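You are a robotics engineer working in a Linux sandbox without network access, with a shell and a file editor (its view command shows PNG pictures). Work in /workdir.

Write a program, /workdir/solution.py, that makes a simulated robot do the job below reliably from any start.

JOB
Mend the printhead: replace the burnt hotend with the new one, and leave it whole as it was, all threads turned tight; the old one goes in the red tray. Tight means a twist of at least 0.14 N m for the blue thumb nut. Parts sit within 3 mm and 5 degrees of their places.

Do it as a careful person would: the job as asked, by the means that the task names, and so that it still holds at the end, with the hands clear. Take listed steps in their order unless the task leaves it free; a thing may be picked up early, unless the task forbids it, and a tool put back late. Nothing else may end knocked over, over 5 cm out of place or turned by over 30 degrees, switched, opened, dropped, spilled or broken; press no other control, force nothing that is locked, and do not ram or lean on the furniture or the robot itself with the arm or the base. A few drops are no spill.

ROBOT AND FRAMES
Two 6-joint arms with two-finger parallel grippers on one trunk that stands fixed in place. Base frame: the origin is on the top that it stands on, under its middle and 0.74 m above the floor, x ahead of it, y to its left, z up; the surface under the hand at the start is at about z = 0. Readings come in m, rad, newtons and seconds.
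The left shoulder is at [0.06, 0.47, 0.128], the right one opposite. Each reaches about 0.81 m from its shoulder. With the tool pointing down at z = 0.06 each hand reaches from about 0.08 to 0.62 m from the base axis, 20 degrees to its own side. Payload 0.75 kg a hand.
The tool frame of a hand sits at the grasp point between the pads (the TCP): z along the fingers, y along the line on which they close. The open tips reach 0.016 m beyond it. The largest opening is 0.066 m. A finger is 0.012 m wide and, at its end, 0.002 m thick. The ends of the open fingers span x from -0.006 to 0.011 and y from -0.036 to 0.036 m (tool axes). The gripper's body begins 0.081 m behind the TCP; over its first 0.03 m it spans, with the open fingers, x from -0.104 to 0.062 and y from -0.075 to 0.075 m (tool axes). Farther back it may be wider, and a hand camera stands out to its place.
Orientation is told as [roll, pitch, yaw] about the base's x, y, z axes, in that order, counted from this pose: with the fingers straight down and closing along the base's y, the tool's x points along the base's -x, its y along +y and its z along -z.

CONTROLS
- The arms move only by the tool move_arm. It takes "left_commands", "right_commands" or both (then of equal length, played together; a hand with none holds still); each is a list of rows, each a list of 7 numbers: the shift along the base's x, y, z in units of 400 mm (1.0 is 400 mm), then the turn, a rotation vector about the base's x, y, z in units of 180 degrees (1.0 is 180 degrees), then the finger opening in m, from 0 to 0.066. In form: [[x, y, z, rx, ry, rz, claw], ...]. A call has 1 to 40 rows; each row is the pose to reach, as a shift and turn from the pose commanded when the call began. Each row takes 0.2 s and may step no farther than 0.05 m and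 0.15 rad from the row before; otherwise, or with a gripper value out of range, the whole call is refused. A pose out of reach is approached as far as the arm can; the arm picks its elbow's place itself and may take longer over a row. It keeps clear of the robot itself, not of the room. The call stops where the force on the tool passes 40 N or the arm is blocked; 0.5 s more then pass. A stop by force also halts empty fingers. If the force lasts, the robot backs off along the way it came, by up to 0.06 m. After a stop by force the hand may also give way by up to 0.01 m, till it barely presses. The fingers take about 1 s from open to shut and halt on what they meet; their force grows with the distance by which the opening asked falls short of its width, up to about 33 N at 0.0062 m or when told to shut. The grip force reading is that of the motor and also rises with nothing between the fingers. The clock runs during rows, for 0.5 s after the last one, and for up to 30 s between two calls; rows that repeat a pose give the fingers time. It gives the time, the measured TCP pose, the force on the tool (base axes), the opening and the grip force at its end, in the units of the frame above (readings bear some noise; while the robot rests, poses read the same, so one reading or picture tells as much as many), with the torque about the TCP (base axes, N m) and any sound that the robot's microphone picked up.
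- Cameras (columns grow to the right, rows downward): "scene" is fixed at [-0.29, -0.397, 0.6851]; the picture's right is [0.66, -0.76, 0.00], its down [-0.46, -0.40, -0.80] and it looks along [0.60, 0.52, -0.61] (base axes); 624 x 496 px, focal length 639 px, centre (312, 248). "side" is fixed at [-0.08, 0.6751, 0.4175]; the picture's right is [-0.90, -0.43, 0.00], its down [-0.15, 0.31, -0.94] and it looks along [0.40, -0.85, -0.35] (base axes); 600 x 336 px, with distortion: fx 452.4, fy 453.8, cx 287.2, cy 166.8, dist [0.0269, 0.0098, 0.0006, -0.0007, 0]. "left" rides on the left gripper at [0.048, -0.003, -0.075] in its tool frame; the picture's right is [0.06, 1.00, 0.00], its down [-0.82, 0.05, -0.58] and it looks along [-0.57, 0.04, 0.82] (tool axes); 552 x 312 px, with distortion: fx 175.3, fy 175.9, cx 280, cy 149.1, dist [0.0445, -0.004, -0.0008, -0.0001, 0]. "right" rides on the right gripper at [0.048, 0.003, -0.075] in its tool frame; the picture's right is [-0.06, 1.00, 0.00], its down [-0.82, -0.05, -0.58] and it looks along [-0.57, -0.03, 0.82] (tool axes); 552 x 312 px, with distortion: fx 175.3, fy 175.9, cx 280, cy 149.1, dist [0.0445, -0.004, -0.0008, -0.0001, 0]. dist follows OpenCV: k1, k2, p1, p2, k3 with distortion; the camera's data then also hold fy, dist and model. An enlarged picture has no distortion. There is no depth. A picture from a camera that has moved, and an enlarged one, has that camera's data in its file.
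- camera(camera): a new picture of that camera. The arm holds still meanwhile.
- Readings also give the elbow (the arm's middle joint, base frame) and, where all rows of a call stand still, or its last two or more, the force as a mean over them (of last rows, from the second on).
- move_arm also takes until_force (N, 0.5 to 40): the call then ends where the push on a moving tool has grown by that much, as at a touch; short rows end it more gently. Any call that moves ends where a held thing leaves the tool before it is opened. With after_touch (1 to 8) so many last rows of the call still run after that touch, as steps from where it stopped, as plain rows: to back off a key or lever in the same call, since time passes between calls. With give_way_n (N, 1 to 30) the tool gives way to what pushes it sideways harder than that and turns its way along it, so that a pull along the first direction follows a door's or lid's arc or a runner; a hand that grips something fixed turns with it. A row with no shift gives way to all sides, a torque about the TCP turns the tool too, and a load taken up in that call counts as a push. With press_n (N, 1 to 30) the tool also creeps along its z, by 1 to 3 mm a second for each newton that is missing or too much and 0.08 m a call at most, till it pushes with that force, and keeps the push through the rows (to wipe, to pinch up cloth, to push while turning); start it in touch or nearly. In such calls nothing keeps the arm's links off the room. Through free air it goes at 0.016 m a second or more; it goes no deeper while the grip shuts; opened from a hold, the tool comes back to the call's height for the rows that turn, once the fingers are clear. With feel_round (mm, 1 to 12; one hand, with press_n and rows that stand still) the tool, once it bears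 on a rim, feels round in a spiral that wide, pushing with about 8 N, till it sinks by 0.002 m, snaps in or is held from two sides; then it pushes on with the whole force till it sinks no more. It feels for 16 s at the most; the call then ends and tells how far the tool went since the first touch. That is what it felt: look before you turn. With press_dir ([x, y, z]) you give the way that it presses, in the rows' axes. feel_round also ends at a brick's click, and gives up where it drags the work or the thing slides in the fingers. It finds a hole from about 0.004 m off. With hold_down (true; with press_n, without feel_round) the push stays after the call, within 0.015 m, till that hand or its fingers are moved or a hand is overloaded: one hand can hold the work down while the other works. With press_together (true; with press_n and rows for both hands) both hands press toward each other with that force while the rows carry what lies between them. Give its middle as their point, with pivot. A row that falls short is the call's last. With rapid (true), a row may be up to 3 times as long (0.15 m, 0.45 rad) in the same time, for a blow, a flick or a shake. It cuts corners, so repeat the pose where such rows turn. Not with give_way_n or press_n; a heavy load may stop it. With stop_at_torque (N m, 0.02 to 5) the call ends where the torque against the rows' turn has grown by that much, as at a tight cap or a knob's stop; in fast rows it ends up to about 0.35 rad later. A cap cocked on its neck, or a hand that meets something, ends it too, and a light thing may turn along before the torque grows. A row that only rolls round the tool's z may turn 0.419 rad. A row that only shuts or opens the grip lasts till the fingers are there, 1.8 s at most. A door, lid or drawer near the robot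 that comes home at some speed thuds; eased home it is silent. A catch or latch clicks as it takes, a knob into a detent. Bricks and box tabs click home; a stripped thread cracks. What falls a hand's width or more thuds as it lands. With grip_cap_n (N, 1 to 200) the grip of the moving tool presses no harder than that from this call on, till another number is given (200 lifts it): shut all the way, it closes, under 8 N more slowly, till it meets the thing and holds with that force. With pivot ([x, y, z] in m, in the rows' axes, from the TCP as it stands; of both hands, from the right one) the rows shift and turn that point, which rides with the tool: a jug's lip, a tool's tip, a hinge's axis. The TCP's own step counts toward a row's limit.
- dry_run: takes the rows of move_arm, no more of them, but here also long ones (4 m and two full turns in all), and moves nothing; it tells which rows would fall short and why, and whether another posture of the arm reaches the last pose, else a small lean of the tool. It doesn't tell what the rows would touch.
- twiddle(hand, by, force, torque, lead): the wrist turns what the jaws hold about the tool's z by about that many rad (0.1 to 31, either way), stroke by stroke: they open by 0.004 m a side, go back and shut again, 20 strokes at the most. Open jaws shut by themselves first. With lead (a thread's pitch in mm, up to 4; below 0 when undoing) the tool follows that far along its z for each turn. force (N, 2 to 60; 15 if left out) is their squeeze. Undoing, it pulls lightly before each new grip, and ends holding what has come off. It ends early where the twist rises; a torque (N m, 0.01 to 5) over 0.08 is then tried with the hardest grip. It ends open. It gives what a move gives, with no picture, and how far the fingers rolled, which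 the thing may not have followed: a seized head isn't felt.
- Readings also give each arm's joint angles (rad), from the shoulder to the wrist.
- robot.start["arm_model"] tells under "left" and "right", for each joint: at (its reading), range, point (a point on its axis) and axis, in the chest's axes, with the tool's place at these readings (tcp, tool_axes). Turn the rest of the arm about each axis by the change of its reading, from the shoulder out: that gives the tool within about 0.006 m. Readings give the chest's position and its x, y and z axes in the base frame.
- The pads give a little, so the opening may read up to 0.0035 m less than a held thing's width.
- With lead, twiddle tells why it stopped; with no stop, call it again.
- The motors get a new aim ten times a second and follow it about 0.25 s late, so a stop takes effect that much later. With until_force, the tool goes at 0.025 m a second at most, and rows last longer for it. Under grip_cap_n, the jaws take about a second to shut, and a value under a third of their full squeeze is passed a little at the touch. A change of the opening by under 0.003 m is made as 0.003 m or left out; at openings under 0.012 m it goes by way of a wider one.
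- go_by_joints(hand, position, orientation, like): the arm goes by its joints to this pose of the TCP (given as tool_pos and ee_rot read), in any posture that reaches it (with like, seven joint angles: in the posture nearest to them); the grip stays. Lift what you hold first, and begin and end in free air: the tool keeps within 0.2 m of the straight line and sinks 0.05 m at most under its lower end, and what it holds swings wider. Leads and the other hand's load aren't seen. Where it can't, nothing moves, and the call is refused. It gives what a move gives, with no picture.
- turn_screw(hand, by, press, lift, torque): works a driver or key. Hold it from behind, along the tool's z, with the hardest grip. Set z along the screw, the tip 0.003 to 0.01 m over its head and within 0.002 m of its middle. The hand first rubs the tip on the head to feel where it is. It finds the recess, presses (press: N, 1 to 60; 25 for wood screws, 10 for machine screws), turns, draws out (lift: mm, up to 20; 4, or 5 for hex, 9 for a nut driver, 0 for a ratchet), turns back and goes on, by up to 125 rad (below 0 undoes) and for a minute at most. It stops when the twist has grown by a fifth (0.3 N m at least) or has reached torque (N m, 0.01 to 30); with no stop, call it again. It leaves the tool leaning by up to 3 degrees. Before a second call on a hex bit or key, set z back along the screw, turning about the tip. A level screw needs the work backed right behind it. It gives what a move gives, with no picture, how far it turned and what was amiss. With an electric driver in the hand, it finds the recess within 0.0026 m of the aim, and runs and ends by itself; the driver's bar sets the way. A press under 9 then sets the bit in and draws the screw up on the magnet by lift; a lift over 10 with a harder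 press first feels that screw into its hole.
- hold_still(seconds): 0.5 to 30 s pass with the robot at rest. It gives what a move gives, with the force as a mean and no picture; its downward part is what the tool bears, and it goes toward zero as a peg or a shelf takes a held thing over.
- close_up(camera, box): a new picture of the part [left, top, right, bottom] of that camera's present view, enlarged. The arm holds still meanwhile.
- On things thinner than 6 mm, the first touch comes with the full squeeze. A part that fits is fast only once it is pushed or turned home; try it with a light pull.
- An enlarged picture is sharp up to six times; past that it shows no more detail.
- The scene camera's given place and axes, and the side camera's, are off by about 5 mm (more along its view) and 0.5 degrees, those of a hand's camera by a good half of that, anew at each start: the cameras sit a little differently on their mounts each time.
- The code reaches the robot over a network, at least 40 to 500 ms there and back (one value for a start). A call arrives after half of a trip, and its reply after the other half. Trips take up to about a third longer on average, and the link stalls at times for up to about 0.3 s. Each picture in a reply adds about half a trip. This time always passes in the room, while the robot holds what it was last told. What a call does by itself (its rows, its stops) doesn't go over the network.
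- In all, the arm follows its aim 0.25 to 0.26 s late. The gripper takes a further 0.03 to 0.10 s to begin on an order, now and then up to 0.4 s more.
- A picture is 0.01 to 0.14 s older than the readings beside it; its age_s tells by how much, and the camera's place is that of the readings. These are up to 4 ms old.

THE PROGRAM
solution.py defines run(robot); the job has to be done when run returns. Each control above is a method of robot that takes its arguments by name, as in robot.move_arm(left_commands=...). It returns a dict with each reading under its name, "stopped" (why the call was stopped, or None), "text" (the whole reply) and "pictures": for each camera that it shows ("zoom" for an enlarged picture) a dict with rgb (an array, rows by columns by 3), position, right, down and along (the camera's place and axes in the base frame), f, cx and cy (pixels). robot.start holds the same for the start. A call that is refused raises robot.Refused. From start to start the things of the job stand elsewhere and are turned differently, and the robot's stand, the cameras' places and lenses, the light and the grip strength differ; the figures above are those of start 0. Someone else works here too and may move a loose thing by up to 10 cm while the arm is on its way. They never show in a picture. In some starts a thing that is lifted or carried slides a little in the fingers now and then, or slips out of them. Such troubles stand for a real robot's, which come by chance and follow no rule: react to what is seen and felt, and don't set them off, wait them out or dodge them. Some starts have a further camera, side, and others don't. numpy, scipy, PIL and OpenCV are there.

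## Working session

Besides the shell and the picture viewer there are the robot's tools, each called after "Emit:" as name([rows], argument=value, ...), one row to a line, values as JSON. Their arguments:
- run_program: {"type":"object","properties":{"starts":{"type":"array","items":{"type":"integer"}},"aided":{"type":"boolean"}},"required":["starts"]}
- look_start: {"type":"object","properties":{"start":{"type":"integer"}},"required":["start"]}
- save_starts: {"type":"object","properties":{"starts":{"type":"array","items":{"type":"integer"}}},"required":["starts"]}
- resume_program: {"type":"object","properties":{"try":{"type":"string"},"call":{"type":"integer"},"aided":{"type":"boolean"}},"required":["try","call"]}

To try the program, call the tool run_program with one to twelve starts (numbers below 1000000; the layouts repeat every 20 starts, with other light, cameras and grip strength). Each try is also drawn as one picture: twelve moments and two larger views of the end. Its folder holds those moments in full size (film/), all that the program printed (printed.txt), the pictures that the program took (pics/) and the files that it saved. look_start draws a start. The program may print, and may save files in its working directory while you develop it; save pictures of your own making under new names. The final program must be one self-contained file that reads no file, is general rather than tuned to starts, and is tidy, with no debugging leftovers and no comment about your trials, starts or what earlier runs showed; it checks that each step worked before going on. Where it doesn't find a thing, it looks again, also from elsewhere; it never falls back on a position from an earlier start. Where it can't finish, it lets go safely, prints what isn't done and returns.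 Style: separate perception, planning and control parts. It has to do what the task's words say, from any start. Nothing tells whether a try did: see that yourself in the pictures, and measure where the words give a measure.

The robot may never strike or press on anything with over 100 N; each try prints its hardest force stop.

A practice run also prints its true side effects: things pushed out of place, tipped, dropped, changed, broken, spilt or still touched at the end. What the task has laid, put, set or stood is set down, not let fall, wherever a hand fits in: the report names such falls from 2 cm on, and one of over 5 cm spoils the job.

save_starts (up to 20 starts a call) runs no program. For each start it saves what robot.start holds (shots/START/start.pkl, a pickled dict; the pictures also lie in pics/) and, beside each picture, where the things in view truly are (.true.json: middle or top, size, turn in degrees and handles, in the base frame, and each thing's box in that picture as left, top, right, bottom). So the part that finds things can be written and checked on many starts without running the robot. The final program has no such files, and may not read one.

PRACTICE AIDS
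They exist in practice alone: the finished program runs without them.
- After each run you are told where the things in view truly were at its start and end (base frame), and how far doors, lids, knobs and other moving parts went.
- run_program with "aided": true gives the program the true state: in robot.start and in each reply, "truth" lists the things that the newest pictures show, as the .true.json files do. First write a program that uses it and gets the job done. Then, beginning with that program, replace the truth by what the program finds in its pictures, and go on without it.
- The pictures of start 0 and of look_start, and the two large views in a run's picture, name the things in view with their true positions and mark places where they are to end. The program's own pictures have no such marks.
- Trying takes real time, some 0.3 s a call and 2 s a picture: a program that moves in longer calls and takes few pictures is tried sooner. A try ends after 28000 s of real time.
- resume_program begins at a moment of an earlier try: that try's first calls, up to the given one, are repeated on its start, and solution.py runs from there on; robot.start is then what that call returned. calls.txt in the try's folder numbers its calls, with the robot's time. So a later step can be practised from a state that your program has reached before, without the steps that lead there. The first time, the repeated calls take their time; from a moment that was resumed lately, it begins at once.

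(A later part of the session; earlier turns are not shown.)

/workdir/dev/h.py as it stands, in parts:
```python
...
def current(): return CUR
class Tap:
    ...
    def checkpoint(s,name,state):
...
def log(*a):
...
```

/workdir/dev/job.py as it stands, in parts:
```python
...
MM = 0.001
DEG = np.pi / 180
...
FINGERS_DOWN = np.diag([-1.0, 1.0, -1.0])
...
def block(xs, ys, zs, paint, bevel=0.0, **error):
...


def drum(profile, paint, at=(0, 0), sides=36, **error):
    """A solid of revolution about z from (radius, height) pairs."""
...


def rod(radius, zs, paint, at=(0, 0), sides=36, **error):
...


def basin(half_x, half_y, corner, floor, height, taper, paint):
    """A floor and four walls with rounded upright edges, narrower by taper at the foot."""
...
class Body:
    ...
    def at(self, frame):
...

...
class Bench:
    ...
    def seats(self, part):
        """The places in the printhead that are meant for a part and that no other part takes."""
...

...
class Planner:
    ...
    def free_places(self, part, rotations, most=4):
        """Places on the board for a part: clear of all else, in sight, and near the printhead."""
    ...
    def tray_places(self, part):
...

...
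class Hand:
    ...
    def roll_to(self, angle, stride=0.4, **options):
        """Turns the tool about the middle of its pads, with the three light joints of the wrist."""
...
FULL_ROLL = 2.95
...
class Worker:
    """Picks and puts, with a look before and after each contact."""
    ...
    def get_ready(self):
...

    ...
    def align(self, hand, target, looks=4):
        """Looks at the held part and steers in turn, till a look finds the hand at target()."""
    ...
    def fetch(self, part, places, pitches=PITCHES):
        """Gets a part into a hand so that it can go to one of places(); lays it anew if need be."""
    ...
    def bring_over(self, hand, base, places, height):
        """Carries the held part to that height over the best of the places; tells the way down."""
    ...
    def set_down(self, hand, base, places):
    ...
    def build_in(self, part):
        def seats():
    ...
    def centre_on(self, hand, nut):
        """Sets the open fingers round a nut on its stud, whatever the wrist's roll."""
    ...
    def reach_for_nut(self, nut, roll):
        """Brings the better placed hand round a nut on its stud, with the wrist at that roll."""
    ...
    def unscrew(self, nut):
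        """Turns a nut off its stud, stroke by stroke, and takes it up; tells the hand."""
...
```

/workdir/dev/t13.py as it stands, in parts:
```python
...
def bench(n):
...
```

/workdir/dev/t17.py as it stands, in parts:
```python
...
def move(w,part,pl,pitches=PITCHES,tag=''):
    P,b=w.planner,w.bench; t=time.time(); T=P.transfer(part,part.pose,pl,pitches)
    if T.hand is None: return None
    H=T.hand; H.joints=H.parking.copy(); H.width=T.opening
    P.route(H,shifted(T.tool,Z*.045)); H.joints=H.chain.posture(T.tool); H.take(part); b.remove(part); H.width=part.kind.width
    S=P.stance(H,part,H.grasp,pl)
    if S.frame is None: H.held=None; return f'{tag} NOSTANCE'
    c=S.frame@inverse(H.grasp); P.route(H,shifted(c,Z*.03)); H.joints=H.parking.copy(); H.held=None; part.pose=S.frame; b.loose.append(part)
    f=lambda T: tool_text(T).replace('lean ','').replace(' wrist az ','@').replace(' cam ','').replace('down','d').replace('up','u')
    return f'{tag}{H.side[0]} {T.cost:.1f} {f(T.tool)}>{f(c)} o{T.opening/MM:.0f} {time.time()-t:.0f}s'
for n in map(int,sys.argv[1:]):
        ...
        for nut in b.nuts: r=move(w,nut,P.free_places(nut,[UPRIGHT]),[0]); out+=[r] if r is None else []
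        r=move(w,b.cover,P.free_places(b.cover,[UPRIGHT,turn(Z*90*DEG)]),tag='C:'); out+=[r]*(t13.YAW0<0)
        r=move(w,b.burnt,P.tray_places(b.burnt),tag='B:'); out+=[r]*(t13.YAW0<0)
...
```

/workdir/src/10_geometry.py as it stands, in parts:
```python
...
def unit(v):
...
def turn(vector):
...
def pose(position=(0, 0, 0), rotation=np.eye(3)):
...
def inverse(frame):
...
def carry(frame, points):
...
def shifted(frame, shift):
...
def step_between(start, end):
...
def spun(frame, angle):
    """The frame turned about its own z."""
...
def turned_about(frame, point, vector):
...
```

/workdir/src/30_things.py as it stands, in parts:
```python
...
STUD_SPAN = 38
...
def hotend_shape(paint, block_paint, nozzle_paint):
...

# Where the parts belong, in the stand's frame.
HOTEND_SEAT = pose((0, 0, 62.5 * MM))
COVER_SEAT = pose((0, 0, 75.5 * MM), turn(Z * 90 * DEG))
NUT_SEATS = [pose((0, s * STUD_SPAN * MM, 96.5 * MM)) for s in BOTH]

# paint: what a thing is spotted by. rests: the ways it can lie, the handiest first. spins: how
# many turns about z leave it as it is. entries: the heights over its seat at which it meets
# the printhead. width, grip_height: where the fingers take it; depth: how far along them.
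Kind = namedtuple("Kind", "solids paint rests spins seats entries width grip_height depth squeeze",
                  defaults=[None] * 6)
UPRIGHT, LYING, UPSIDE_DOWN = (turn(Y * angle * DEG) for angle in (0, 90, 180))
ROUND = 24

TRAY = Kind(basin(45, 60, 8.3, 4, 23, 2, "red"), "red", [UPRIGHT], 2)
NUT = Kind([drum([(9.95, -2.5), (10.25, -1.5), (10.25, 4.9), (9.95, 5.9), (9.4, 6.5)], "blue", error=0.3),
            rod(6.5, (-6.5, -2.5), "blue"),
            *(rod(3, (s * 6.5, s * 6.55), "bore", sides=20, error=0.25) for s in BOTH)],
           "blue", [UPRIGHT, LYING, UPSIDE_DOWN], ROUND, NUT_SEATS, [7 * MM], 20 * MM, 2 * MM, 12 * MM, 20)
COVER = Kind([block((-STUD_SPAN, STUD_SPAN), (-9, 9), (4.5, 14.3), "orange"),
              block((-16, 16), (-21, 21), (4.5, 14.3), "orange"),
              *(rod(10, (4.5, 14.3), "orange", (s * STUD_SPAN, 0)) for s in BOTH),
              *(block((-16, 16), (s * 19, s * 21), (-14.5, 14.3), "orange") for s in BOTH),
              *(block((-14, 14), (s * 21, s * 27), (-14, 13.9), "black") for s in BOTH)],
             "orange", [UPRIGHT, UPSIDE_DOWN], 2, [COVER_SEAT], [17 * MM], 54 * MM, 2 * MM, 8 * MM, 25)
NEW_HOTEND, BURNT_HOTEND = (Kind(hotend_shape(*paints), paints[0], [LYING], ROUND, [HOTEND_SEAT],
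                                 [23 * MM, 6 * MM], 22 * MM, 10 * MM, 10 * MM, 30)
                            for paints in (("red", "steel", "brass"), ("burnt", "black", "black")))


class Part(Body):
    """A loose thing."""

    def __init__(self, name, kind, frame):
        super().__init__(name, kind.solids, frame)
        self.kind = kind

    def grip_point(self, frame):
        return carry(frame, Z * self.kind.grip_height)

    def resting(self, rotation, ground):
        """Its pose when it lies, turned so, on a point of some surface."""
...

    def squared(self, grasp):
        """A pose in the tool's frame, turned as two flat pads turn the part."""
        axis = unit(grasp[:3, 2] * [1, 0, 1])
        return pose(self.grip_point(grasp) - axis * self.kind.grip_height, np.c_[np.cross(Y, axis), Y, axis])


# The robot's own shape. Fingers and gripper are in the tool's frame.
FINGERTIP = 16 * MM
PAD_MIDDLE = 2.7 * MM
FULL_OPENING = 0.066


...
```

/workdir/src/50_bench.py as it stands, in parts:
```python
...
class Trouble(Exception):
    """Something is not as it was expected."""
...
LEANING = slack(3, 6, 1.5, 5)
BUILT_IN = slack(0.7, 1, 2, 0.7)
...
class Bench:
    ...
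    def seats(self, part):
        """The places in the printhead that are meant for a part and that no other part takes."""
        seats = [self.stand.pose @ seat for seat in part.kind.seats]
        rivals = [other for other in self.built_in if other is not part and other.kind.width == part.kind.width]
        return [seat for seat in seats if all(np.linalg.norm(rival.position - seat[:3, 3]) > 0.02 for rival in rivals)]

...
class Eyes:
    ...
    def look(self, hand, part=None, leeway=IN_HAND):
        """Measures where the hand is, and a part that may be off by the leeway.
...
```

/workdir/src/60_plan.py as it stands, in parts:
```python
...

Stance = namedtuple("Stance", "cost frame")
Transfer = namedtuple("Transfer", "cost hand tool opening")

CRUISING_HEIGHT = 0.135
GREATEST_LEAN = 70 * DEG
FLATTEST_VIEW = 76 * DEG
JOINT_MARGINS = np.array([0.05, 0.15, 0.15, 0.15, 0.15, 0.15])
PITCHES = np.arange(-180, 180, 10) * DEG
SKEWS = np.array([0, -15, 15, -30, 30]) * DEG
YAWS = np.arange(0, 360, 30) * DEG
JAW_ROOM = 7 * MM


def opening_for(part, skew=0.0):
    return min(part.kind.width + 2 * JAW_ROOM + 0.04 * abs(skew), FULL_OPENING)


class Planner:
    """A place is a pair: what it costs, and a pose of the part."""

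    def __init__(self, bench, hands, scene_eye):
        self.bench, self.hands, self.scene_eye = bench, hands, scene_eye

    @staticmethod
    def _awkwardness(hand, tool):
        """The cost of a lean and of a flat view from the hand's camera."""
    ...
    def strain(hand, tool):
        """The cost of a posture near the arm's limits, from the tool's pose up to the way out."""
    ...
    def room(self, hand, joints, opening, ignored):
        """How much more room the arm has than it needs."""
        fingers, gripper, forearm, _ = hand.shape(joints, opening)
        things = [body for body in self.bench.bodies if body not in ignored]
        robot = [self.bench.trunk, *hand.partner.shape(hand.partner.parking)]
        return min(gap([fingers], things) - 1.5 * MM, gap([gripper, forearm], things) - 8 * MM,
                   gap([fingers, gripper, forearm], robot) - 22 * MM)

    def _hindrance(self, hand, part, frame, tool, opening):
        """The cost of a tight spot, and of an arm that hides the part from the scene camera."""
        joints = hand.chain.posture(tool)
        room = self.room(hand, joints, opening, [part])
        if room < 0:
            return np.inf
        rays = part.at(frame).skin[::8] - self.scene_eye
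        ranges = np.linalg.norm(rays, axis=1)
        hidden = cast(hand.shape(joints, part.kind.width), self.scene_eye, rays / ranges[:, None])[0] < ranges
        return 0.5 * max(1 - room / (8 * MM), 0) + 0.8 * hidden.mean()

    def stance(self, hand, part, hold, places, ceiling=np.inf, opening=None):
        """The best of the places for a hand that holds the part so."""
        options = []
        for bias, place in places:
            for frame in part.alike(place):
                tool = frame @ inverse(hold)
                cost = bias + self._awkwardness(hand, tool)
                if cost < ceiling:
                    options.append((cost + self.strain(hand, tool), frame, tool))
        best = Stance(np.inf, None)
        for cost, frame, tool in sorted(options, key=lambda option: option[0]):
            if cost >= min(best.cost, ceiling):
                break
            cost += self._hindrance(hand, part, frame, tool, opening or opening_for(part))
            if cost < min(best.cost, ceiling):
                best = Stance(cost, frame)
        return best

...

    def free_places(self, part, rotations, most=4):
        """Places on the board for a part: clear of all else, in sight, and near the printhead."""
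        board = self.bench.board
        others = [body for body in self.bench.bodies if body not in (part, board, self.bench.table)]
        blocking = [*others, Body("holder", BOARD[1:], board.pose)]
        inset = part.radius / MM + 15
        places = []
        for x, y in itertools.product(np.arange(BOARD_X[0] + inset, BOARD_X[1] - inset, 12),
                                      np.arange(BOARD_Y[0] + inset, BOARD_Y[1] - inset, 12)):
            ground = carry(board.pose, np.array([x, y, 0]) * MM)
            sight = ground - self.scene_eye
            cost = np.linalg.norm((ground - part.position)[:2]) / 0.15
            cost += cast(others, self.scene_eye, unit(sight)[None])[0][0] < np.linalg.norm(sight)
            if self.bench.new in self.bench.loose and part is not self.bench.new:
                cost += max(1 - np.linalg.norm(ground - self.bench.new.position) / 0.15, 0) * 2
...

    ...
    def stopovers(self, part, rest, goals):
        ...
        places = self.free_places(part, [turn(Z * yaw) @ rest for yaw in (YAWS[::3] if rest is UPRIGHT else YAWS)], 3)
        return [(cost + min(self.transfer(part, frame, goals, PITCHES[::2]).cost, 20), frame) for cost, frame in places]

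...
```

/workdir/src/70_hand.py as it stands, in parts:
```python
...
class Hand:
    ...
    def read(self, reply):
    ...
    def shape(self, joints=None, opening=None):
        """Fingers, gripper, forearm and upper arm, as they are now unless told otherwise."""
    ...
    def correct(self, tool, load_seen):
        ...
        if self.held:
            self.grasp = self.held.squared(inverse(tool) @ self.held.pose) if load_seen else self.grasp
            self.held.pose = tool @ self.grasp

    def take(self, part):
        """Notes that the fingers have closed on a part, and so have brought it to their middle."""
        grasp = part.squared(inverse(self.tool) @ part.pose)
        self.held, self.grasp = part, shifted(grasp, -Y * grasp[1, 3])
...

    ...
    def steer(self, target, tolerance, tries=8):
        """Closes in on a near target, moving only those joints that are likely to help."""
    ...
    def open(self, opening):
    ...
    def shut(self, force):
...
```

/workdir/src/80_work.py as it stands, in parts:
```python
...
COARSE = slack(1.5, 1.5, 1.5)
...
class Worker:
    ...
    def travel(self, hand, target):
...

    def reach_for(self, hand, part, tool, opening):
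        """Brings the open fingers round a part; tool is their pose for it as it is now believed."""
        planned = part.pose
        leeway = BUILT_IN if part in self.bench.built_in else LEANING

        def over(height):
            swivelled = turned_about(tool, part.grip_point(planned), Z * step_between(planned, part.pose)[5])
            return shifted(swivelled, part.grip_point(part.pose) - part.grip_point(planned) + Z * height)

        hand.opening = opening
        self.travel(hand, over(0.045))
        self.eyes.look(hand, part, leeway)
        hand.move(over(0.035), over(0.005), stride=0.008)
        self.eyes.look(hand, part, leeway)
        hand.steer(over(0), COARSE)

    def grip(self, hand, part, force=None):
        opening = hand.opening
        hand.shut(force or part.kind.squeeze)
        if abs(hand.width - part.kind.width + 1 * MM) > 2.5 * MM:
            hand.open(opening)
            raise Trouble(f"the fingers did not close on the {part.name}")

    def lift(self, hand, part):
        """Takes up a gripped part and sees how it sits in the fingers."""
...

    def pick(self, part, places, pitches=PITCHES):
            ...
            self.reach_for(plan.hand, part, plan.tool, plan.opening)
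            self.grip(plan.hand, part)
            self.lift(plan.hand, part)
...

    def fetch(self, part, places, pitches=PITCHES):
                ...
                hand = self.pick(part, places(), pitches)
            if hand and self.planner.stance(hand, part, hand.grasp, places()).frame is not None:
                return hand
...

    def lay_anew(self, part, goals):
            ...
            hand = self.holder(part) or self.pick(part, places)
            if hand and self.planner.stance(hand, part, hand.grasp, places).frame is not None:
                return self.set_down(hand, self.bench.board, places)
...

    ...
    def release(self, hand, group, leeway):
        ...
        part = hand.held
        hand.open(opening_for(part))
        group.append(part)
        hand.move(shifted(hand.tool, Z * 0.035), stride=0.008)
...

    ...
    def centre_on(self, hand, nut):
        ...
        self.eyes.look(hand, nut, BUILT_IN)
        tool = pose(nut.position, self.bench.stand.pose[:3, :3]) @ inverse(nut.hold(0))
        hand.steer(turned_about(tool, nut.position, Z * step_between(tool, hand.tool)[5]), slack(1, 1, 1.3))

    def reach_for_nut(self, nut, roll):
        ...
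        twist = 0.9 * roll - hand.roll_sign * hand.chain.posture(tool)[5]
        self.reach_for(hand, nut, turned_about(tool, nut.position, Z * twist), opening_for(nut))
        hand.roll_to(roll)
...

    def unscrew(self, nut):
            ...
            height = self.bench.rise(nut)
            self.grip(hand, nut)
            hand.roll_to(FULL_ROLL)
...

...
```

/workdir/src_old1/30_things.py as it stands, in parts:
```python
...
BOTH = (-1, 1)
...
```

```bash
cd /workdir; python3 - <<'EOF'
def sub(path,a,b,n=1):
    s=open(path).read(); assert s.count(a)>=1,(path,a); open(path,'w').write(s.replace(a,b) if n==0 else s.replace(a,b,n))
def between(path,a,b,new):
    s=open(path).read(); i=s.index(a); j=s.index(b,i) if b else len(s); open(path,'w').write(s[:i]+new+s[j:])
T='src/30_things.py'
between(T,'# Where the parts belong','# The robot\'s own shape','''# Where the parts belong, in the stand's frame.
HOTEND_SEAT = pose((0, 0, 62.5 * MM))
COVER_SEAT = pose((0, 0, 75.5 * MM), turn(Z * 90 * DEG))
NUT_SEATS = [pose((0, s * STUD_SPAN * MM, 96.5 * MM)) for s in BOTH]
HOTEND_SEATS = [HOTEND_SEAT]

# Where on its axis the fingers take a part, how wide it is there and how far along them it sits.
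Grip = namedtuple("Grip", "height width depth")
NUT_GRIP = Grip(2 * MM, 20 * MM, 12 * MM)
COVER_GRIP = Grip(2 * MM, 54 * MM, 8 * MM)
HOTEND_GRIPS = [Grip(10 * MM, 22 * MM, 10 * MM), Grip(-19.5 * MM, 16 * MM, 11 * MM)]

# paint: what a thing is spotted by. rests: the ways it can lie, the handiest first. spins: how
# many turns about z leave it as it is. entries: the heights over its seat at which it meets
# the printhead. squeeze: the force to hold it with.
Kind = namedtuple("Kind", "solids paint rests spins seats entries grips squeeze", defaults=[None] * 4)
UPRIGHT, LYING, UPSIDE_DOWN = (turn(Y * angle * DEG) for angle in (0, 90, 180))
ROUND = 24

TRAY = Kind(basin(45, 60, 8.3, 4, 23, 2, "red"), "red", [UPRIGHT], 2)
NUT = Kind([drum([(9.95, -2.5), (10.25, -1.5), (10.25, 4.9), (9.95, 5.9), (9.4, 6.5)], "blue", error=0.3),
            rod(6.5, (-6.5, -2.5), "blue"),
            *(rod(3, (s * 6.5, s * 6.55), "bore", sides=20, error=0.25) for s in BOTH)],
           "blue", [UPRIGHT, LYING, UPSIDE_DOWN], ROUND, NUT_SEATS, [7 * MM], [NUT_GRIP], 20)
COVER = Kind([block((-STUD_SPAN, STUD_SPAN), (-9, 9), (4.5, 14.3), "orange"),
              block((-16, 16), (-21, 21), (4.5, 14.3), "orange"),
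              *(rod(10, (4.5, 14.3), "orange", (s * STUD_SPAN, 0)) for s in BOTH),
              *(block((-16, 16), (s * 19, s * 21), (-14.5, 14.3), "orange") for s in BOTH),
              *(block((-14, 14), (s * 21, s * 27), (-14, 13.9), "black") for s in BOTH)],
             "orange", [UPRIGHT, UPSIDE_DOWN], 2, [COVER_SEAT], [17 * MM], [COVER_GRIP], 25)
NEW_HOTEND, BURNT_HOTEND = (Kind(hotend_shape(*paints), paints[0], [LYING], ROUND, HOTEND_SEATS,
                                 [23 * MM, 6 * MM], HOTEND_GRIPS, 30)
                            for paints in (("red", "steel", "brass"), ("burnt", "black", "black")))


class Part(Body):
    """A loose thing."""

    def __init__(self, name, kind, frame):
        super().__init__(name, kind.solids, frame)
        self.kind = kind

    def resting(self, rotation, ground):
        """Its pose when it lies, turned so, on a point of some surface."""
        return pose(ground - Z * self.at(pose(rotation=rotation)).bottom, rotation)

    def stands_round(self, frame):
        """Whether, at that pose, a turn about the upright leaves it as it is."""
        return self.kind.spins == ROUND and abs(frame[2, 2]) > 0.95

    def lies_round(self, frame):
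        return self.kind.spins == ROUND and not self.stands_round(frame)

    def alike(self, frame):
        """The poses in which it fills the same room as at frame and has its y level."""
        if self.lies_round(frame):
            level = spun(frame, np.arctan2(frame[2, 1], frame[2, 0]))
            return [level, spun(level, np.pi)]
        return [spun(frame, 2 * np.pi * k / self.kind.spins) for k in range(self.kind.spins)]


def hold_at(grip, pitch):
    """A part's pose in the tool's frame when the fingers come at that angle to its axis."""
    return pose((PAD_MIDDLE, 0, grip.depth)) @ inverse(pose(Z * grip.height, FINGERS_DOWN @ turn(Y * pitch)))


def squared(hold):
    """A part's pose in the tool's frame, turned as two flat pads turn it."""
    height = (PADS - hold[:3, 3]) @ hold[:3, 2]
    axis = unit(hold[:3, 2] * [1, 0, 1])
    return pose(carry(hold, Z * height) - axis * height, np.c_[np.cross(Y, axis), Y, axis])


''')
sub(T,'PAD_MIDDLE = 2.7 * MM\n','PAD_MIDDLE = 2.7 * MM\nPADS = X * PAD_MIDDLE + Z * 10 * MM\n')
sub('src/50_bench.py','other.kind.width == part.kind.width','other.kind.seats is part.kind.seats')
H='src/70_hand.py'
sub(H,'self.held.squared(','squared('); sub(H,'part.squared(','squared(')
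P='src/60_plan.py'
between(P,'Stance = namedtuple','class Planner','''Stance = namedtuple("Stance", "cost frame")
Transfer = namedtuple("Transfer", "cost hand tool opening width", defaults=[None] * 4)

CRUISING_HEIGHT = 0.135
GREATEST_LEAN = 70 * DEG
FLATTEST_VIEW = 86 * DEG
JOINT_MARGINS = np.array([0.05, 0.15, 0.15, 0.15, 0.15, 0.15])
PITCHES = np.arange(-180, 180, 5) * DEG
YAWS = np.arange(0, 360, 30) * DEG

# Ways for open fingers to come round a part: a cost, the room that each leaves, and the angle
# by which they turn the part as they close. Only a round part on its side is taken askew.
Approach = namedtuple("Approach", "cost room skew")
JAW_ROOM = 7 * MM
APPROACHES = [Approach(0, JAW_ROOM, 0), Approach(1, 4 * MM, 0),
              *(Approach(skew / 15, JAW_ROOM + 0.3 * skew * MM, s * skew * DEG) for skew in (15, 30, 45) for s in BOTH)]


def opening_for(width, room=JAW_ROOM):
    return min(width + 2 * room, FULL_OPENING)


''')
sub(P,'hand.shape(joints, part.kind.width)','hand.shape(joints, opening)')
between(P,'    def stance(','    def free_places','''    def stance(self, hand, part, hold, opening, places, ceiling=np.inf):
        """The best of the places for a hand that holds the part so and opens that far."""
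        options = []
        for bias, place in places:
            for frame in part.alike(place):
                tool = frame @ inverse(hold)
                options.append((bias + self._awkwardness(hand, tool), frame, tool))
        best = Stance(ceiling, None)
        for cost, frame, tool in sorted(options, key=lambda option: option[0]):
            if cost >= best.cost:
                break
            cost += self.strain(hand, tool)
            if cost < best.cost:
                cost += self._hindrance(hand, part, frame, tool, opening)
                best = min(best, Stance(cost, frame), key=lambda stance: stance.cost)
        return best if best.frame is not None else Stance(np.inf, None)

    def place_for_load(self, hand, places):
        """The best pose among the places for what a hand holds, or None."""
        return self.stance(hand, hand.held, hand.grasp, opening_for(hand.width), places).frame

    def transfer(self, part, origin, places, pitches=PITCHES, approaches=APPROACHES, puts=None):
        """The best way to take a part at origin so that it can be put at one of the places.

        puts keeps the costs of putting, for further calls with the same places.
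        """
        puts, options = {} if puts is None else puts, []
        ends = [[(bias, frame) for bias, place in end for frame in part.alike(place)[:2]] for end in ([(0, origin)], places)]
        for hand, pitch, (rank, grip) in itertools.product(self.hands, pitches, enumerate(part.kind.grips)):
            unhold = inverse(hold_at(grip, pitch))
            take, put = (min((bias + self._awkwardness(hand, frame @ unhold) for bias, frame in end), default=np.inf)
                         for end in ends)
            options += [(take + put + rank + approach.cost, rank + approach.cost, (hand, pitch, grip), approach)
                        for approach in approaches if part.lies_round(origin) or not approach.skew]
        best = Transfer(np.inf)
        for floor, bias, way, approach in sorted(options, key=lambda option: option[0]):
            if floor >= best.cost:
                break
            hand, pitch, grip = way
            hold, opening = hold_at(grip, pitch), opening_for(grip.width, approach.room)
            start = turned_about(origin, carry(origin, Z * grip.height), Z * approach.skew)
            take = self.stance(hand, part, hold, opening, [(bias, start)], best.cost - puts.get(way, 0))
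            if take.frame is not None:
                if way not in puts:
                    puts[way] = self.stance(hand, part, hold, opening_for(grip.width), places).cost
                if take.cost + puts[way] < best.cost:
                    best = Transfer(take.cost + puts[way], hand, take.frame @ inverse(hold), opening, grip.width)
        return best

''')
sub(P,'''        return [(cost + min(self.transfer(part, frame, goals, PITCHES[::2]).cost, 20), frame) for cost, frame in places]''',
'''        puts = {}
        return [(cost + min(2 * self.transfer(part, frame, goals, PITCHES, APPROACHES[:1], puts).cost, 30), frame)
                for cost, frame in places]''')
W='src/80_work.py'
between(W,'    def reach_for(self','    def lift(','''    def reach_for(self, hand, part, tool, opening):
        """Brings the open fingers round a part; tool is their pose for it as it is now believed."""
        planned, pads = part.pose, carry(tool, PADS)
        leeway = BUILT_IN if part in self.bench.built_in else LEANING

        def over(height):
            swivelled = turned_about(tool, pads, Z * step_between(planned, part.pose)[5])
            return shifted(swivelled, carry(part.pose @ inverse(planned), pads) - pads + Z * height)

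        hand.opening = opening
        self.travel(hand, over(0.045))
        self.eyes.look(hand, part, leeway)
        hand.move(over(0.035), over(0.005), stride=0.008)
        self.eyes.look(hand, part, leeway)
        hand.steer(over(0), COARSE)

    def grip(self, hand, part, width):
        opening = hand.opening
        hand.shut(part.kind.squeeze)
        if abs(hand.width - width + 1 * MM) > 2.5 * MM:
            hand.open(opening)
            raise Trouble(f"the fingers did not close on the {part.name}")

''')
sub(W,'self.grip(plan.hand, part)','self.grip(plan.hand, part, plan.width)')
sub(W,'self.planner.stance(hand, part, hand.grasp, places()).frame is not None','self.planner.place_for_load(hand, places()) is not None')
sub(W,'self.planner.stance(hand, part, hand.grasp, places).frame','self.planner.place_for_load(hand, places)',0)
sub(W,'''        hand.open(opening_for(part))
        group''','''        hand.open(opening_for(hand.width))
        group''')
sub(W,'nut.hold(0)','hold_at(NUT_GRIP, 0)',0); sub(W,'opening_for(nut)','opening_for(NUT_GRIP.width)',0); sub(W,'self.grip(hand, nut)','self.grip(hand, nut, NUT_GRIP.width)')
sub('dev/t17.py','H.width=part.kind.width','H.width=T.width'); sub('dev/t17.py','P.stance(H,part,H.grasp,pl)','P.stance(H,part,H.grasp,opening_for(H.width),pl)'); sub('dev/t17.py','o{T.opening/MM:.0f}','o{T.opening/MM:.0f}/{T.width/MM:.0f}')
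sub('dev/t17.py',"out+=[r]*(t13.YAW0<0)","out+=[r]*(t13.YAW0<0 and (n%4==0 or r is None))",0)
EOF
python3 build.py; cd dev; (python3 t17.py 0 1 2 3 4 5 6 7 8 9 > /tmp/a.txt 2>&1 &); timeout 570 python3 t17.py 10 11 12 13 14 15 16 17 18 19 > /tmp/b.txt 2>&1; cat /tmp/a.txt /tmp/b.txt
```

```text
1661 lines
0 -90 C:l 2.7 15@90u>15@180u o66/54 1s | B:r 4.7 55@-75u>35@-30d o36/22 7s | N:l 4.7 40@81d>50@75u o36/22 2s
0 90 stop 6s | S:l 13.7 5@81u>5@-0u o36/22 2s | N:l 5.2 45@-180u>45@75d o36/22 2s
1 -90 stop 5s | S:r 12.3 5@-151u>5@90u o36/22 2s | N:r 4.5 35@-90d>55@-75u o36/22 1s
1 90 stop 5s | S:r 13.0 15@-151u>15@-90u o30/16 3s | N:r 4.5 35@-90d>55@-75u o36/22 1s
2 -90 N:r 5.9 35@-73d>55@-75u o36/22 2s
2 90 stop 6s | S:r 13.8 10@-73u>10@-90u o36/22 1s | N:l 5.2 45@90d>45@75u o36/22 2s
3 -90 stop 9s | S:l 14.1 10@31u>10@30u o30/16 2s | N:l 4.9 35@30d>55@75u o36/22 2s
3 90 stop 10s | S:l 14.2 0@-74d>0@-150d o45/22 3s | N:l 4.9 35@30d>55@75u o36/22 2s
4 -90 C:l 3.7 20@90u>20@180u o66/54 1s | B:r 4.3 55@-75u>35@-30d o36/22 3s | stop 8s | S:l 16.1 10@83u>10@180u o30/16 3s | N:l 6.2 35@-0d>55@75u o36/22 2s
4 90 N:l 5.5 35@83d>55@75u o36/22 2s
5 -90 stop 3s | S:l 11.2 0@-31d>0@-150d o45/22 2s | N:l 4.3 30@30d>60@75u o36/22 1s
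5 90 N:l 7.3 30@-1d>60@75u o63/22 3s
6 -90 stop 8s | S:l 12.6 20@172u>20@60u o36/22 2s | N:l 4.8 40@60u>50@75d o36/22 1s
6 90 stop 8s | S:l 13.0 10@-8u>10@60u o30/16 2s | N:l 4.8 40@60u>50@75d o36/22 1s
7 -90 stop 5s | S:r 12.0 10@-40u>10@90u o36/22 1s | N:r 4.8 35@-90d>55@-75u o36/22 2s
7 90 stop 5s | S:r 13.0 15@-40u>15@-90u o30/16 2s | N:r 4.8 35@-90d>55@-75u o36/22 1s
8 -90 C:l 3.4 20@90u>20@180u o66/54 1s | B:r 4.3 55@-75u>35@-30d o36/22 4s | stop 11s | S:l 14.3 5@5u>5@-180u o36/22 1s | N:l 5.9 45@-180u>45@75d o36/22 2s
8 90 stop 11s | S:l 14.4 5@5u>5@-0u o36/22 2s | N:l 5.9 45@-180u>45@75d o36/22 2s
10 -90 N:l 8.5 50@127d>40@75u o45/22 2s
10 90 stop 7s | S:l 14.0 15@-38u>15@60u o30/16 2s | N:l 5.1 40@60d>50@75u o36/22 3s
11 -90 N:l 5.0 40@-1d>50@75u o36/22 2s
11 90 stop 10s | S:l 18.0 25@-1d>25@90d o30/16 3s | N:r 4.7 35@-90d>55@-75u o36/22 2s
12 -90 C:l 2.3 20@90u>20@90u o66/54 1s | B:r 4.8 55@-75u>35@-30d o36/22 6s | N:l 7.2 40@-36d>50@75u o54/22 3s
12 90 stop 12s | S:l 25.1 45@-36d>45@90d o54/22 3s | N:r 5.4 35@-90d>55@-75u o36/22 2s
13 -90 stop 11s | S:l 17.3 30@35u>30@-120u o57/16 2s | N:l 4.5 40@60d>50@75u o36/22 1s
13 90 N:l 6.9 40@50d>50@75u o54/22 2s
14 -90 N:l 7.3 40@80d>50@75u o54/22 3s
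14 90 stop 10s | S:l 16.5 5@50d>5@-0d o30/16 4s | N:l 6.1 45@-180u>45@75d o36/22 2s
15 -90 stop 5s | S:r 11.9 15@-77u>15@90u o36/22 1s | N:r 4.7 35@-90d>55@-75u o36/22 1s
15 90 N:r 4.8 35@-77d>55@-75u o36/22 1s
16 -90 C:l 3.9 20@90u>20@180u o66/54 2s | B:r 4.3 55@-75u>35@-30d o36/22 3s | stop 6s | S:l 13.3 10@-107u>10@60u o36/22 1s | N:l 5.0 40@60d>50@75u o36/22 2s
16 90 N:l 7.8 40@28d>50@75u o63/22 3s
17 -90 N:l 5.3 40@-12d>50@75u o36/22 1s
17 90 stop 7s | S:l 13.0 10@-12u>10@-120u o30/16 2s | N:l 5.0 40@60d>50@75u o36/22 3s
18 -90 stop 5s | S:l 13.8 5@46d>5@-120d o36/22 4s | N:l 5.1 30@60d>60@75u o36/22 1s
18 90 N:l 8.8 30@91d>60@75u o63/22 3s
19 -90 stop 10s | S:l 39.1 20@-9d>20@30d o63/22 3s | N:l 8.7 40@75d>50@75u o63/22 3s
19 90 stop 11s | S:l 19.9 25@-24d>25@90d o54/22 3s | N:r 4.7 35@-90d>55@-75u o36/22 2s
```

```bash
cd /workdir; cat > solution.py <<'EOF'
import sys; sys.path.insert(0,'/workdir/dev')
from h import *
def yaws(): return [(t['centre'],t['yaw']) for t in current().lasttruth if 'nut' in t['name']]
def steps(H,a,b,d):
    for x in np.arange(a,b,d):
        H.roll_to(x); log(f'aim {x:.2f} q {H.joints[5]*H.roll_sign:.3f} lag {x-H.joints[5]*H.roll_sign:.3f} tz {H.torque[2]:.2f} f {H.force} w {H.width/MM:.1f}',[y for _,y in yaws()])
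def torque_test(w):
    nut=w.bench.nuts[0]; H=w.reach_for_nut(nut,-1.5); w.centre_on(H,nut); w.grip(H,nut,0.02)
    steps(H,-1.5,-0.9,0.04); H.roll_to(0.5); steps(H,0.5,-1.0,-0.25); steps(H,-1.1,-2.0,-0.04); w.eyes.look(H,nut,BUILT_IN)
    steps(H,-1.96,-1.2,0.04); H.roll_to(0.5)
    try: H.roll_to(-2.2,stride=0.1,stop_at_torque=0.2)
    except Trouble: pass
    log('after stop',H.reply['text'][:600],yaws(),H.joints[5]*H.roll_sign)
    r=H.robot.hold_still(seconds=1); H.read(r); log(r['text'][:500],yaws())
@guarded
def run(robot):
    robot=Tap(robot); w=Worker(robot); w.get_ready(); b,P=w.bench,w.planner
    if os.getcwd().endswith('start0'): return torque_test(w)
    for nut in b.nuts:
        H=w.unscrew(nut); w.set_down(H,b.board,P.free_places(nut,[UPRIGHT]))
    robot.checkpoint('nuts',w)
    pl=lambda: P.free_places(b.cover,[UPRIGHT,turn(Z*90*DEG)]); w.set_down(w.fetch(b.cover,pl),b.board,pl())
    robot.checkpoint('cover',w)
    pl=lambda: P.tray_places(b.burnt); w.set_down(w.fetch(b.burnt,pl),b.tray,pl())
    robot.checkpoint('burnt',w)
    w.build_in(b.new); robot.checkpoint('new',w)
    w.build_in(b.cover); robot.checkpoint('closed',w)
    nut=b.nuts[0]; seats=lambda: [(0,s) for s in b.seats(nut)]
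    H=w.fetch(nut,seats,[0]); over=w.bring_over(H,b.stand,seats(),0.016); H.roll_to(FULL_ROLL)
    w.eyes.look(H,nut); H.move(over(0.010),stride=0.003); w.align(H,lambda: over(0.010)); robot.checkpoint('over',w)
    H.move(over(0.003),stride=0.002,free=False); w.eyes.look(H,nut); H.roll_to(-FULL_ROLL); w.eyes.look(H,nut)
    H.open(0.034); b.built_in.append(nut)
    for k in range(3):
        H.roll_to(FULL_ROLL); w.centre_on(H,nut); w.grip(H,nut,0.02); H.roll_to(-FULL_ROLL); log(H.torque,H.force); H.open(0.034)
EOF
```

```text
(no output)
```

Emit:
run_program(starts=[0,2,6,11], aided=true)

```text
start 0: the program ran to its end; ended at 106 s after 98 calls; force stops 0; side effects: head nut1 is still touched; picture: runs/024_start0/film.png
truly, at the start (base frame, m): new hotend middle [0.201, 0.133, 0.023], turned 171.0 degrees; orange fan cover middle [0.285, 0.02, 0.087], turned -90.0 degrees; blue thumb nut middle [0.285, 0.058, 0.108], turned -90.0 degrees; blue thumb nut middle [0.285, -0.018, 0.108], turned -90.0 degrees; burnt hotend middle [0.285, 0.02, 0.074], turned -90.0 degrees; head scrap top [0.27, -0.185, 0.016], turned -90.0 degrees; red tray middle [0.27, -0.185, 0.024], turned -90.0 degrees; printhead middle [0.285, 0.02, 0.06], turned -90.0 degrees; printhead kit board middle [0.3, 0.02, 0.019], turned -90.0 degrees; leaflet middle [0.583, -0.059, 0.133], turned -101.0 degrees; blue cloth middle [0.314, 0.465, 0.023], its own corners [[0.237, 0.489, 0.001], [0.244, 0.376, 0.007], [0.391, 0.499, 0.001], [0.298, 0.526, 0.018]], 21% lying open
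truly, at the end (base frame, m): new hotend middle [0.204, 0.132, 0.023], turned 171.0 degrees; orange fan cover middle [0.285, 0.02, 0.087], turned -90.0 degrees; blue thumb nut middle [0.285, 0.058, 0.108], turned -90.0 degrees; blue thumb nut middle [0.285, -0.018, 0.108], turned -93.0 degrees; burnt hotend middle [0.285, 0.02, 0.074], turned -90.0 degrees; head scrap top [0.27, -0.185, 0.016], turned -90.0 degrees; printhead middle [0.285, 0.02, 0.06], turned -90.0 degrees; printhead kit board middle [0.3, 0.02, 0.019], turned -90.0 degrees; red tray middle [0.27, -0.185, 0.024], turned -90.0 degrees; blue cloth middle [0.314, 0.465, 0.023], its own corners [[0.237, 0.489, 0.001], [0.244, 0.376, 0.007], [0.391, 0.499, 0.001], [0.298, 0.526, 0.018]], 21% lying open; leaflet middle [0.583, -0.059, 0.133], turned -101.0 degrees

start 2: the program ran to its end; ended at 428 s after 286 calls; force stops 0; side effects: hot end burnt is still touched; picture: runs/024_start2/film.png
truly, at the start (base frame, m): new hotend middle [0.207, -0.023, 0.025], turned 17.0 degrees; orange fan cover middle [0.235, 0.07, 0.087], turned -90.0 degrees; blue thumb nut middle [0.235, 0.108, 0.108], turned -90.0 degrees; blue thumb nut middle [0.235, 0.032, 0.108], turned -90.0 degrees; burnt hotend middle [0.235, 0.07, 0.074], turned -90.0 degrees; head scrap top [0.22, -0.135, 0.016], turned -90.0 degrees; printhead middle [0.235, 0.07, 0.06], turned -90.0 degrees; printhead kit board middle [0.25, 0.07, 0.019], turned -90.0 degrees; leaflet middle [0.52, 0.005, 0.133], turned -77.0 degrees; red tray middle [0.22, -0.135, 0.024], turned -90.0 degrees; blue cloth middle [0.264, 0.515, 0.023], its own corners [[0.187, 0.538, 0.001], [0.194, 0.426, 0.007], [0.341, 0.549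, 0.001], [0.248, 0.576, 0.018]], 21% lying open
truly, at the end (base frame, m): new hotend middle [0.207, -0.027, 0.023], turned 18.0 degrees; orange fan cover middle [0.288, 0.216, 0.027], turned -90.0 degrees; blue thumb nut middle [0.225, 0.179, 0.019], turned -92.0 degrees; blue thumb nut middle [0.322, 0.119, 0.019], turned -151.0 degrees; burnt hotend middle [0.218, -0.137, 0.033], turned 92.0 degrees; head scrap top [0.22, -0.137, 0.016], turned -90.0 degrees; red tray middle [0.22, -0.137, 0.024], turned -90.0 degrees; printhead middle [0.235, 0.067, 0.06], turned -89.0 degrees; printhead kit board middle [0.25, 0.068, 0.019], turned -90.0 degrees; blue cloth middle [0.264, 0.515, 0.023], its own corners [[0.187, 0.538, 0.001], [0.194, 0.426, 0.007], [0.341, 0.549, 0.001], [0.248, 0.576, 0.018]], 21% lying open; leaflet middle [0.52, 0.005, 0.133], turned -77.0 degrees
^^^
  File "/workdir/dev/h.py", line 61, in look
    try: _look(self,hand,part,leeway)
         ~~~~~^^^^^^^^^^^^^^^^^^^^^^^
  File "/workdir/dev/job.py", line 1035, in look
    raise Trouble(f"the {part.name} is not where it was expected")
job.Trouble: the burnt hotend is not where it was expected

start 6: the program ran to its end; ended at 349 s after 298 calls; force stops 0; side effects: hot end burnt is still touched; picture: runs/024_start6/film.png
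truly, at the start (base frame, m): new hotend middle [0.24, 0.217, 0.025], turned -98.0 degrees; orange fan cover middle [0.285, 0.02, 0.087], turned -90.0 degrees; blue thumb nut middle [0.285, 0.058, 0.108], turned -90.0 degrees; blue thumb nut middle [0.285, -0.018, 0.108], turned -90.0 degrees; burnt hotend middle [0.285, 0.02, 0.074], turned -90.0 degrees; head scrap top [0.27, -0.185, 0.016], turned -90.0 degrees; red tray middle [0.27, -0.185, 0.024], turned -90.0 degrees; printhead middle [0.285, 0.02, 0.06], turned -90.0 degrees; printhead kit board middle [0.3, 0.02, 0.019], turned -90.0 degrees; leaflet middle [0.576, -0.108, 0.133], turned -99.0 degrees; blue cloth middle [0.314, 0.465, 0.023], its own corners [[0.237, 0.488, 0.001], [0.244, 0.376, 0.007], [0.391, 0.499, 0.001], [0.298, 0.526, 0.018]], 21% lying open
truly, at the end (base frame, m): new hotend middle [0.24, 0.217, 0.025], turned -98.0 degrees; orange fan cover middle [0.34, 0.242, 0.027], turned -90.0 degrees; blue thumb nut middle [0.363, 0.132, 0.019], turned -158.0 degrees; blue thumb nut middle [0.275, -0.085, 0.019], turned -90.0 degrees; burnt hotend middle [0.283, 0.02, 0.109], turned -89.0 degrees; head scrap top [0.27, -0.185, 0.016], turned -90.0 degrees; printhead middle [0.285, 0.02, 0.06], turned -90.0 degrees; printhead kit board middle [0.3, 0.02, 0.019], turned -90.0 degrees; red tray middle [0.27, -0.185, 0.024], turned -90.0 degrees; blue cloth middle [0.314, 0.465, 0.023], its own corners [[0.237, 0.488, 0.001], [0.244, 0.376, 0.007], [0.391, 0.499, 0.001], [0.298, 0.526, 0.018]], 21% lying open; leaflet middle [0.576, -0.108, 0.133], turned -99.0 degrees
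~~~~^^^^^^^^^^^^
  File "/workdir/dev/job.py", line 1539, in fetch
    self.lay_anew(part, places())
    ~~~~~~~~~~~~~^^^^^^^^^^^^^^^^
  File "/workdir/dev/job.py", line 1549, in lay_anew
    raise Trouble(f"neither hand can move the {part.name}")
job.Trouble: neither hand can move the burnt hotend

start 11: the program ran to its end; ended at 165 s after 99 calls; force stops 0; side effects: head nut1 is still touched; picture: runs/024_start11/film.png
truly, at the start (base frame, m): new hotend middle [0.076, 0.078, 0.011], turned 89.0 degrees; orange fan cover middle [0.235, 0.07, 0.087], turned -90.0 degrees; blue thumb nut middle [0.235, 0.108, 0.108], turned -90.0 degrees; blue thumb nut middle [0.235, 0.032, 0.108], turned -90.0 degrees; burnt hotend middle [0.235, 0.07, 0.074], turned -90.0 degrees; head scrap top [0.22, -0.135, 0.016], turned -90.0 degrees; leaflet middle [0.515, -0.02, 0.133], turned -90.0 degrees; red tray middle [0.22, -0.135, 0.024], turned -90.0 degrees; printhead middle [0.235, 0.07, 0.06], turned -90.0 degrees; printhead kit board middle [0.25, 0.07, 0.019], turned -90.0 degrees; blue cloth middle [0.264, 0.515, 0.023], its own corners [[0.187, 0.539, 0.001], [0.194, 0.426, 0.007], [0.341, 0.549, 0.001], [0.248, 0.576, 0.018]], 21% lying open
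truly, at the end (base frame, m): new hotend middle [0.076, 0.078, 0.011], turned 89.0 degrees; orange fan cover middle [0.235, 0.07, 0.088], turned -90.0 degrees; blue thumb nut middle [0.235, 0.108, 0.108], turned -90.0 degrees; blue thumb nut middle [0.325, 0.038, 0.027], turned 168.0 degrees; burnt hotend middle [0.235, 0.07, 0.074], turned -90.0 degrees; head scrap top [0.22, -0.135, 0.016], turned -90.0 degrees; printhead kit board middle [0.25, 0.07, 0.019], turned -90.0 degrees; printhead middle [0.235, 0.07, 0.06], turned -90.0 degrees; leaflet middle [0.515, -0.02, 0.133], turned -90.0 degrees; red tray middle [0.22, -0.135, 0.024], turned -90.0 degrees; spool roller kit board middle [0.23, 0.07, -0.377], turned -90.0 degrees
~~~~~~~~~~~^^^^^^^^^^^^
  File "/workdir/dev/h.py", line 61, in look
    try: _look(self,hand,part,leeway)
         ~~~~~^^^^^^^^^^^^^^^^^^^^^^^
  File "/workdir/dev/job.py", line 1030, in look
    raise Trouble("the bench does not look as expected")
job.Trouble: the bench does not look as expected
```

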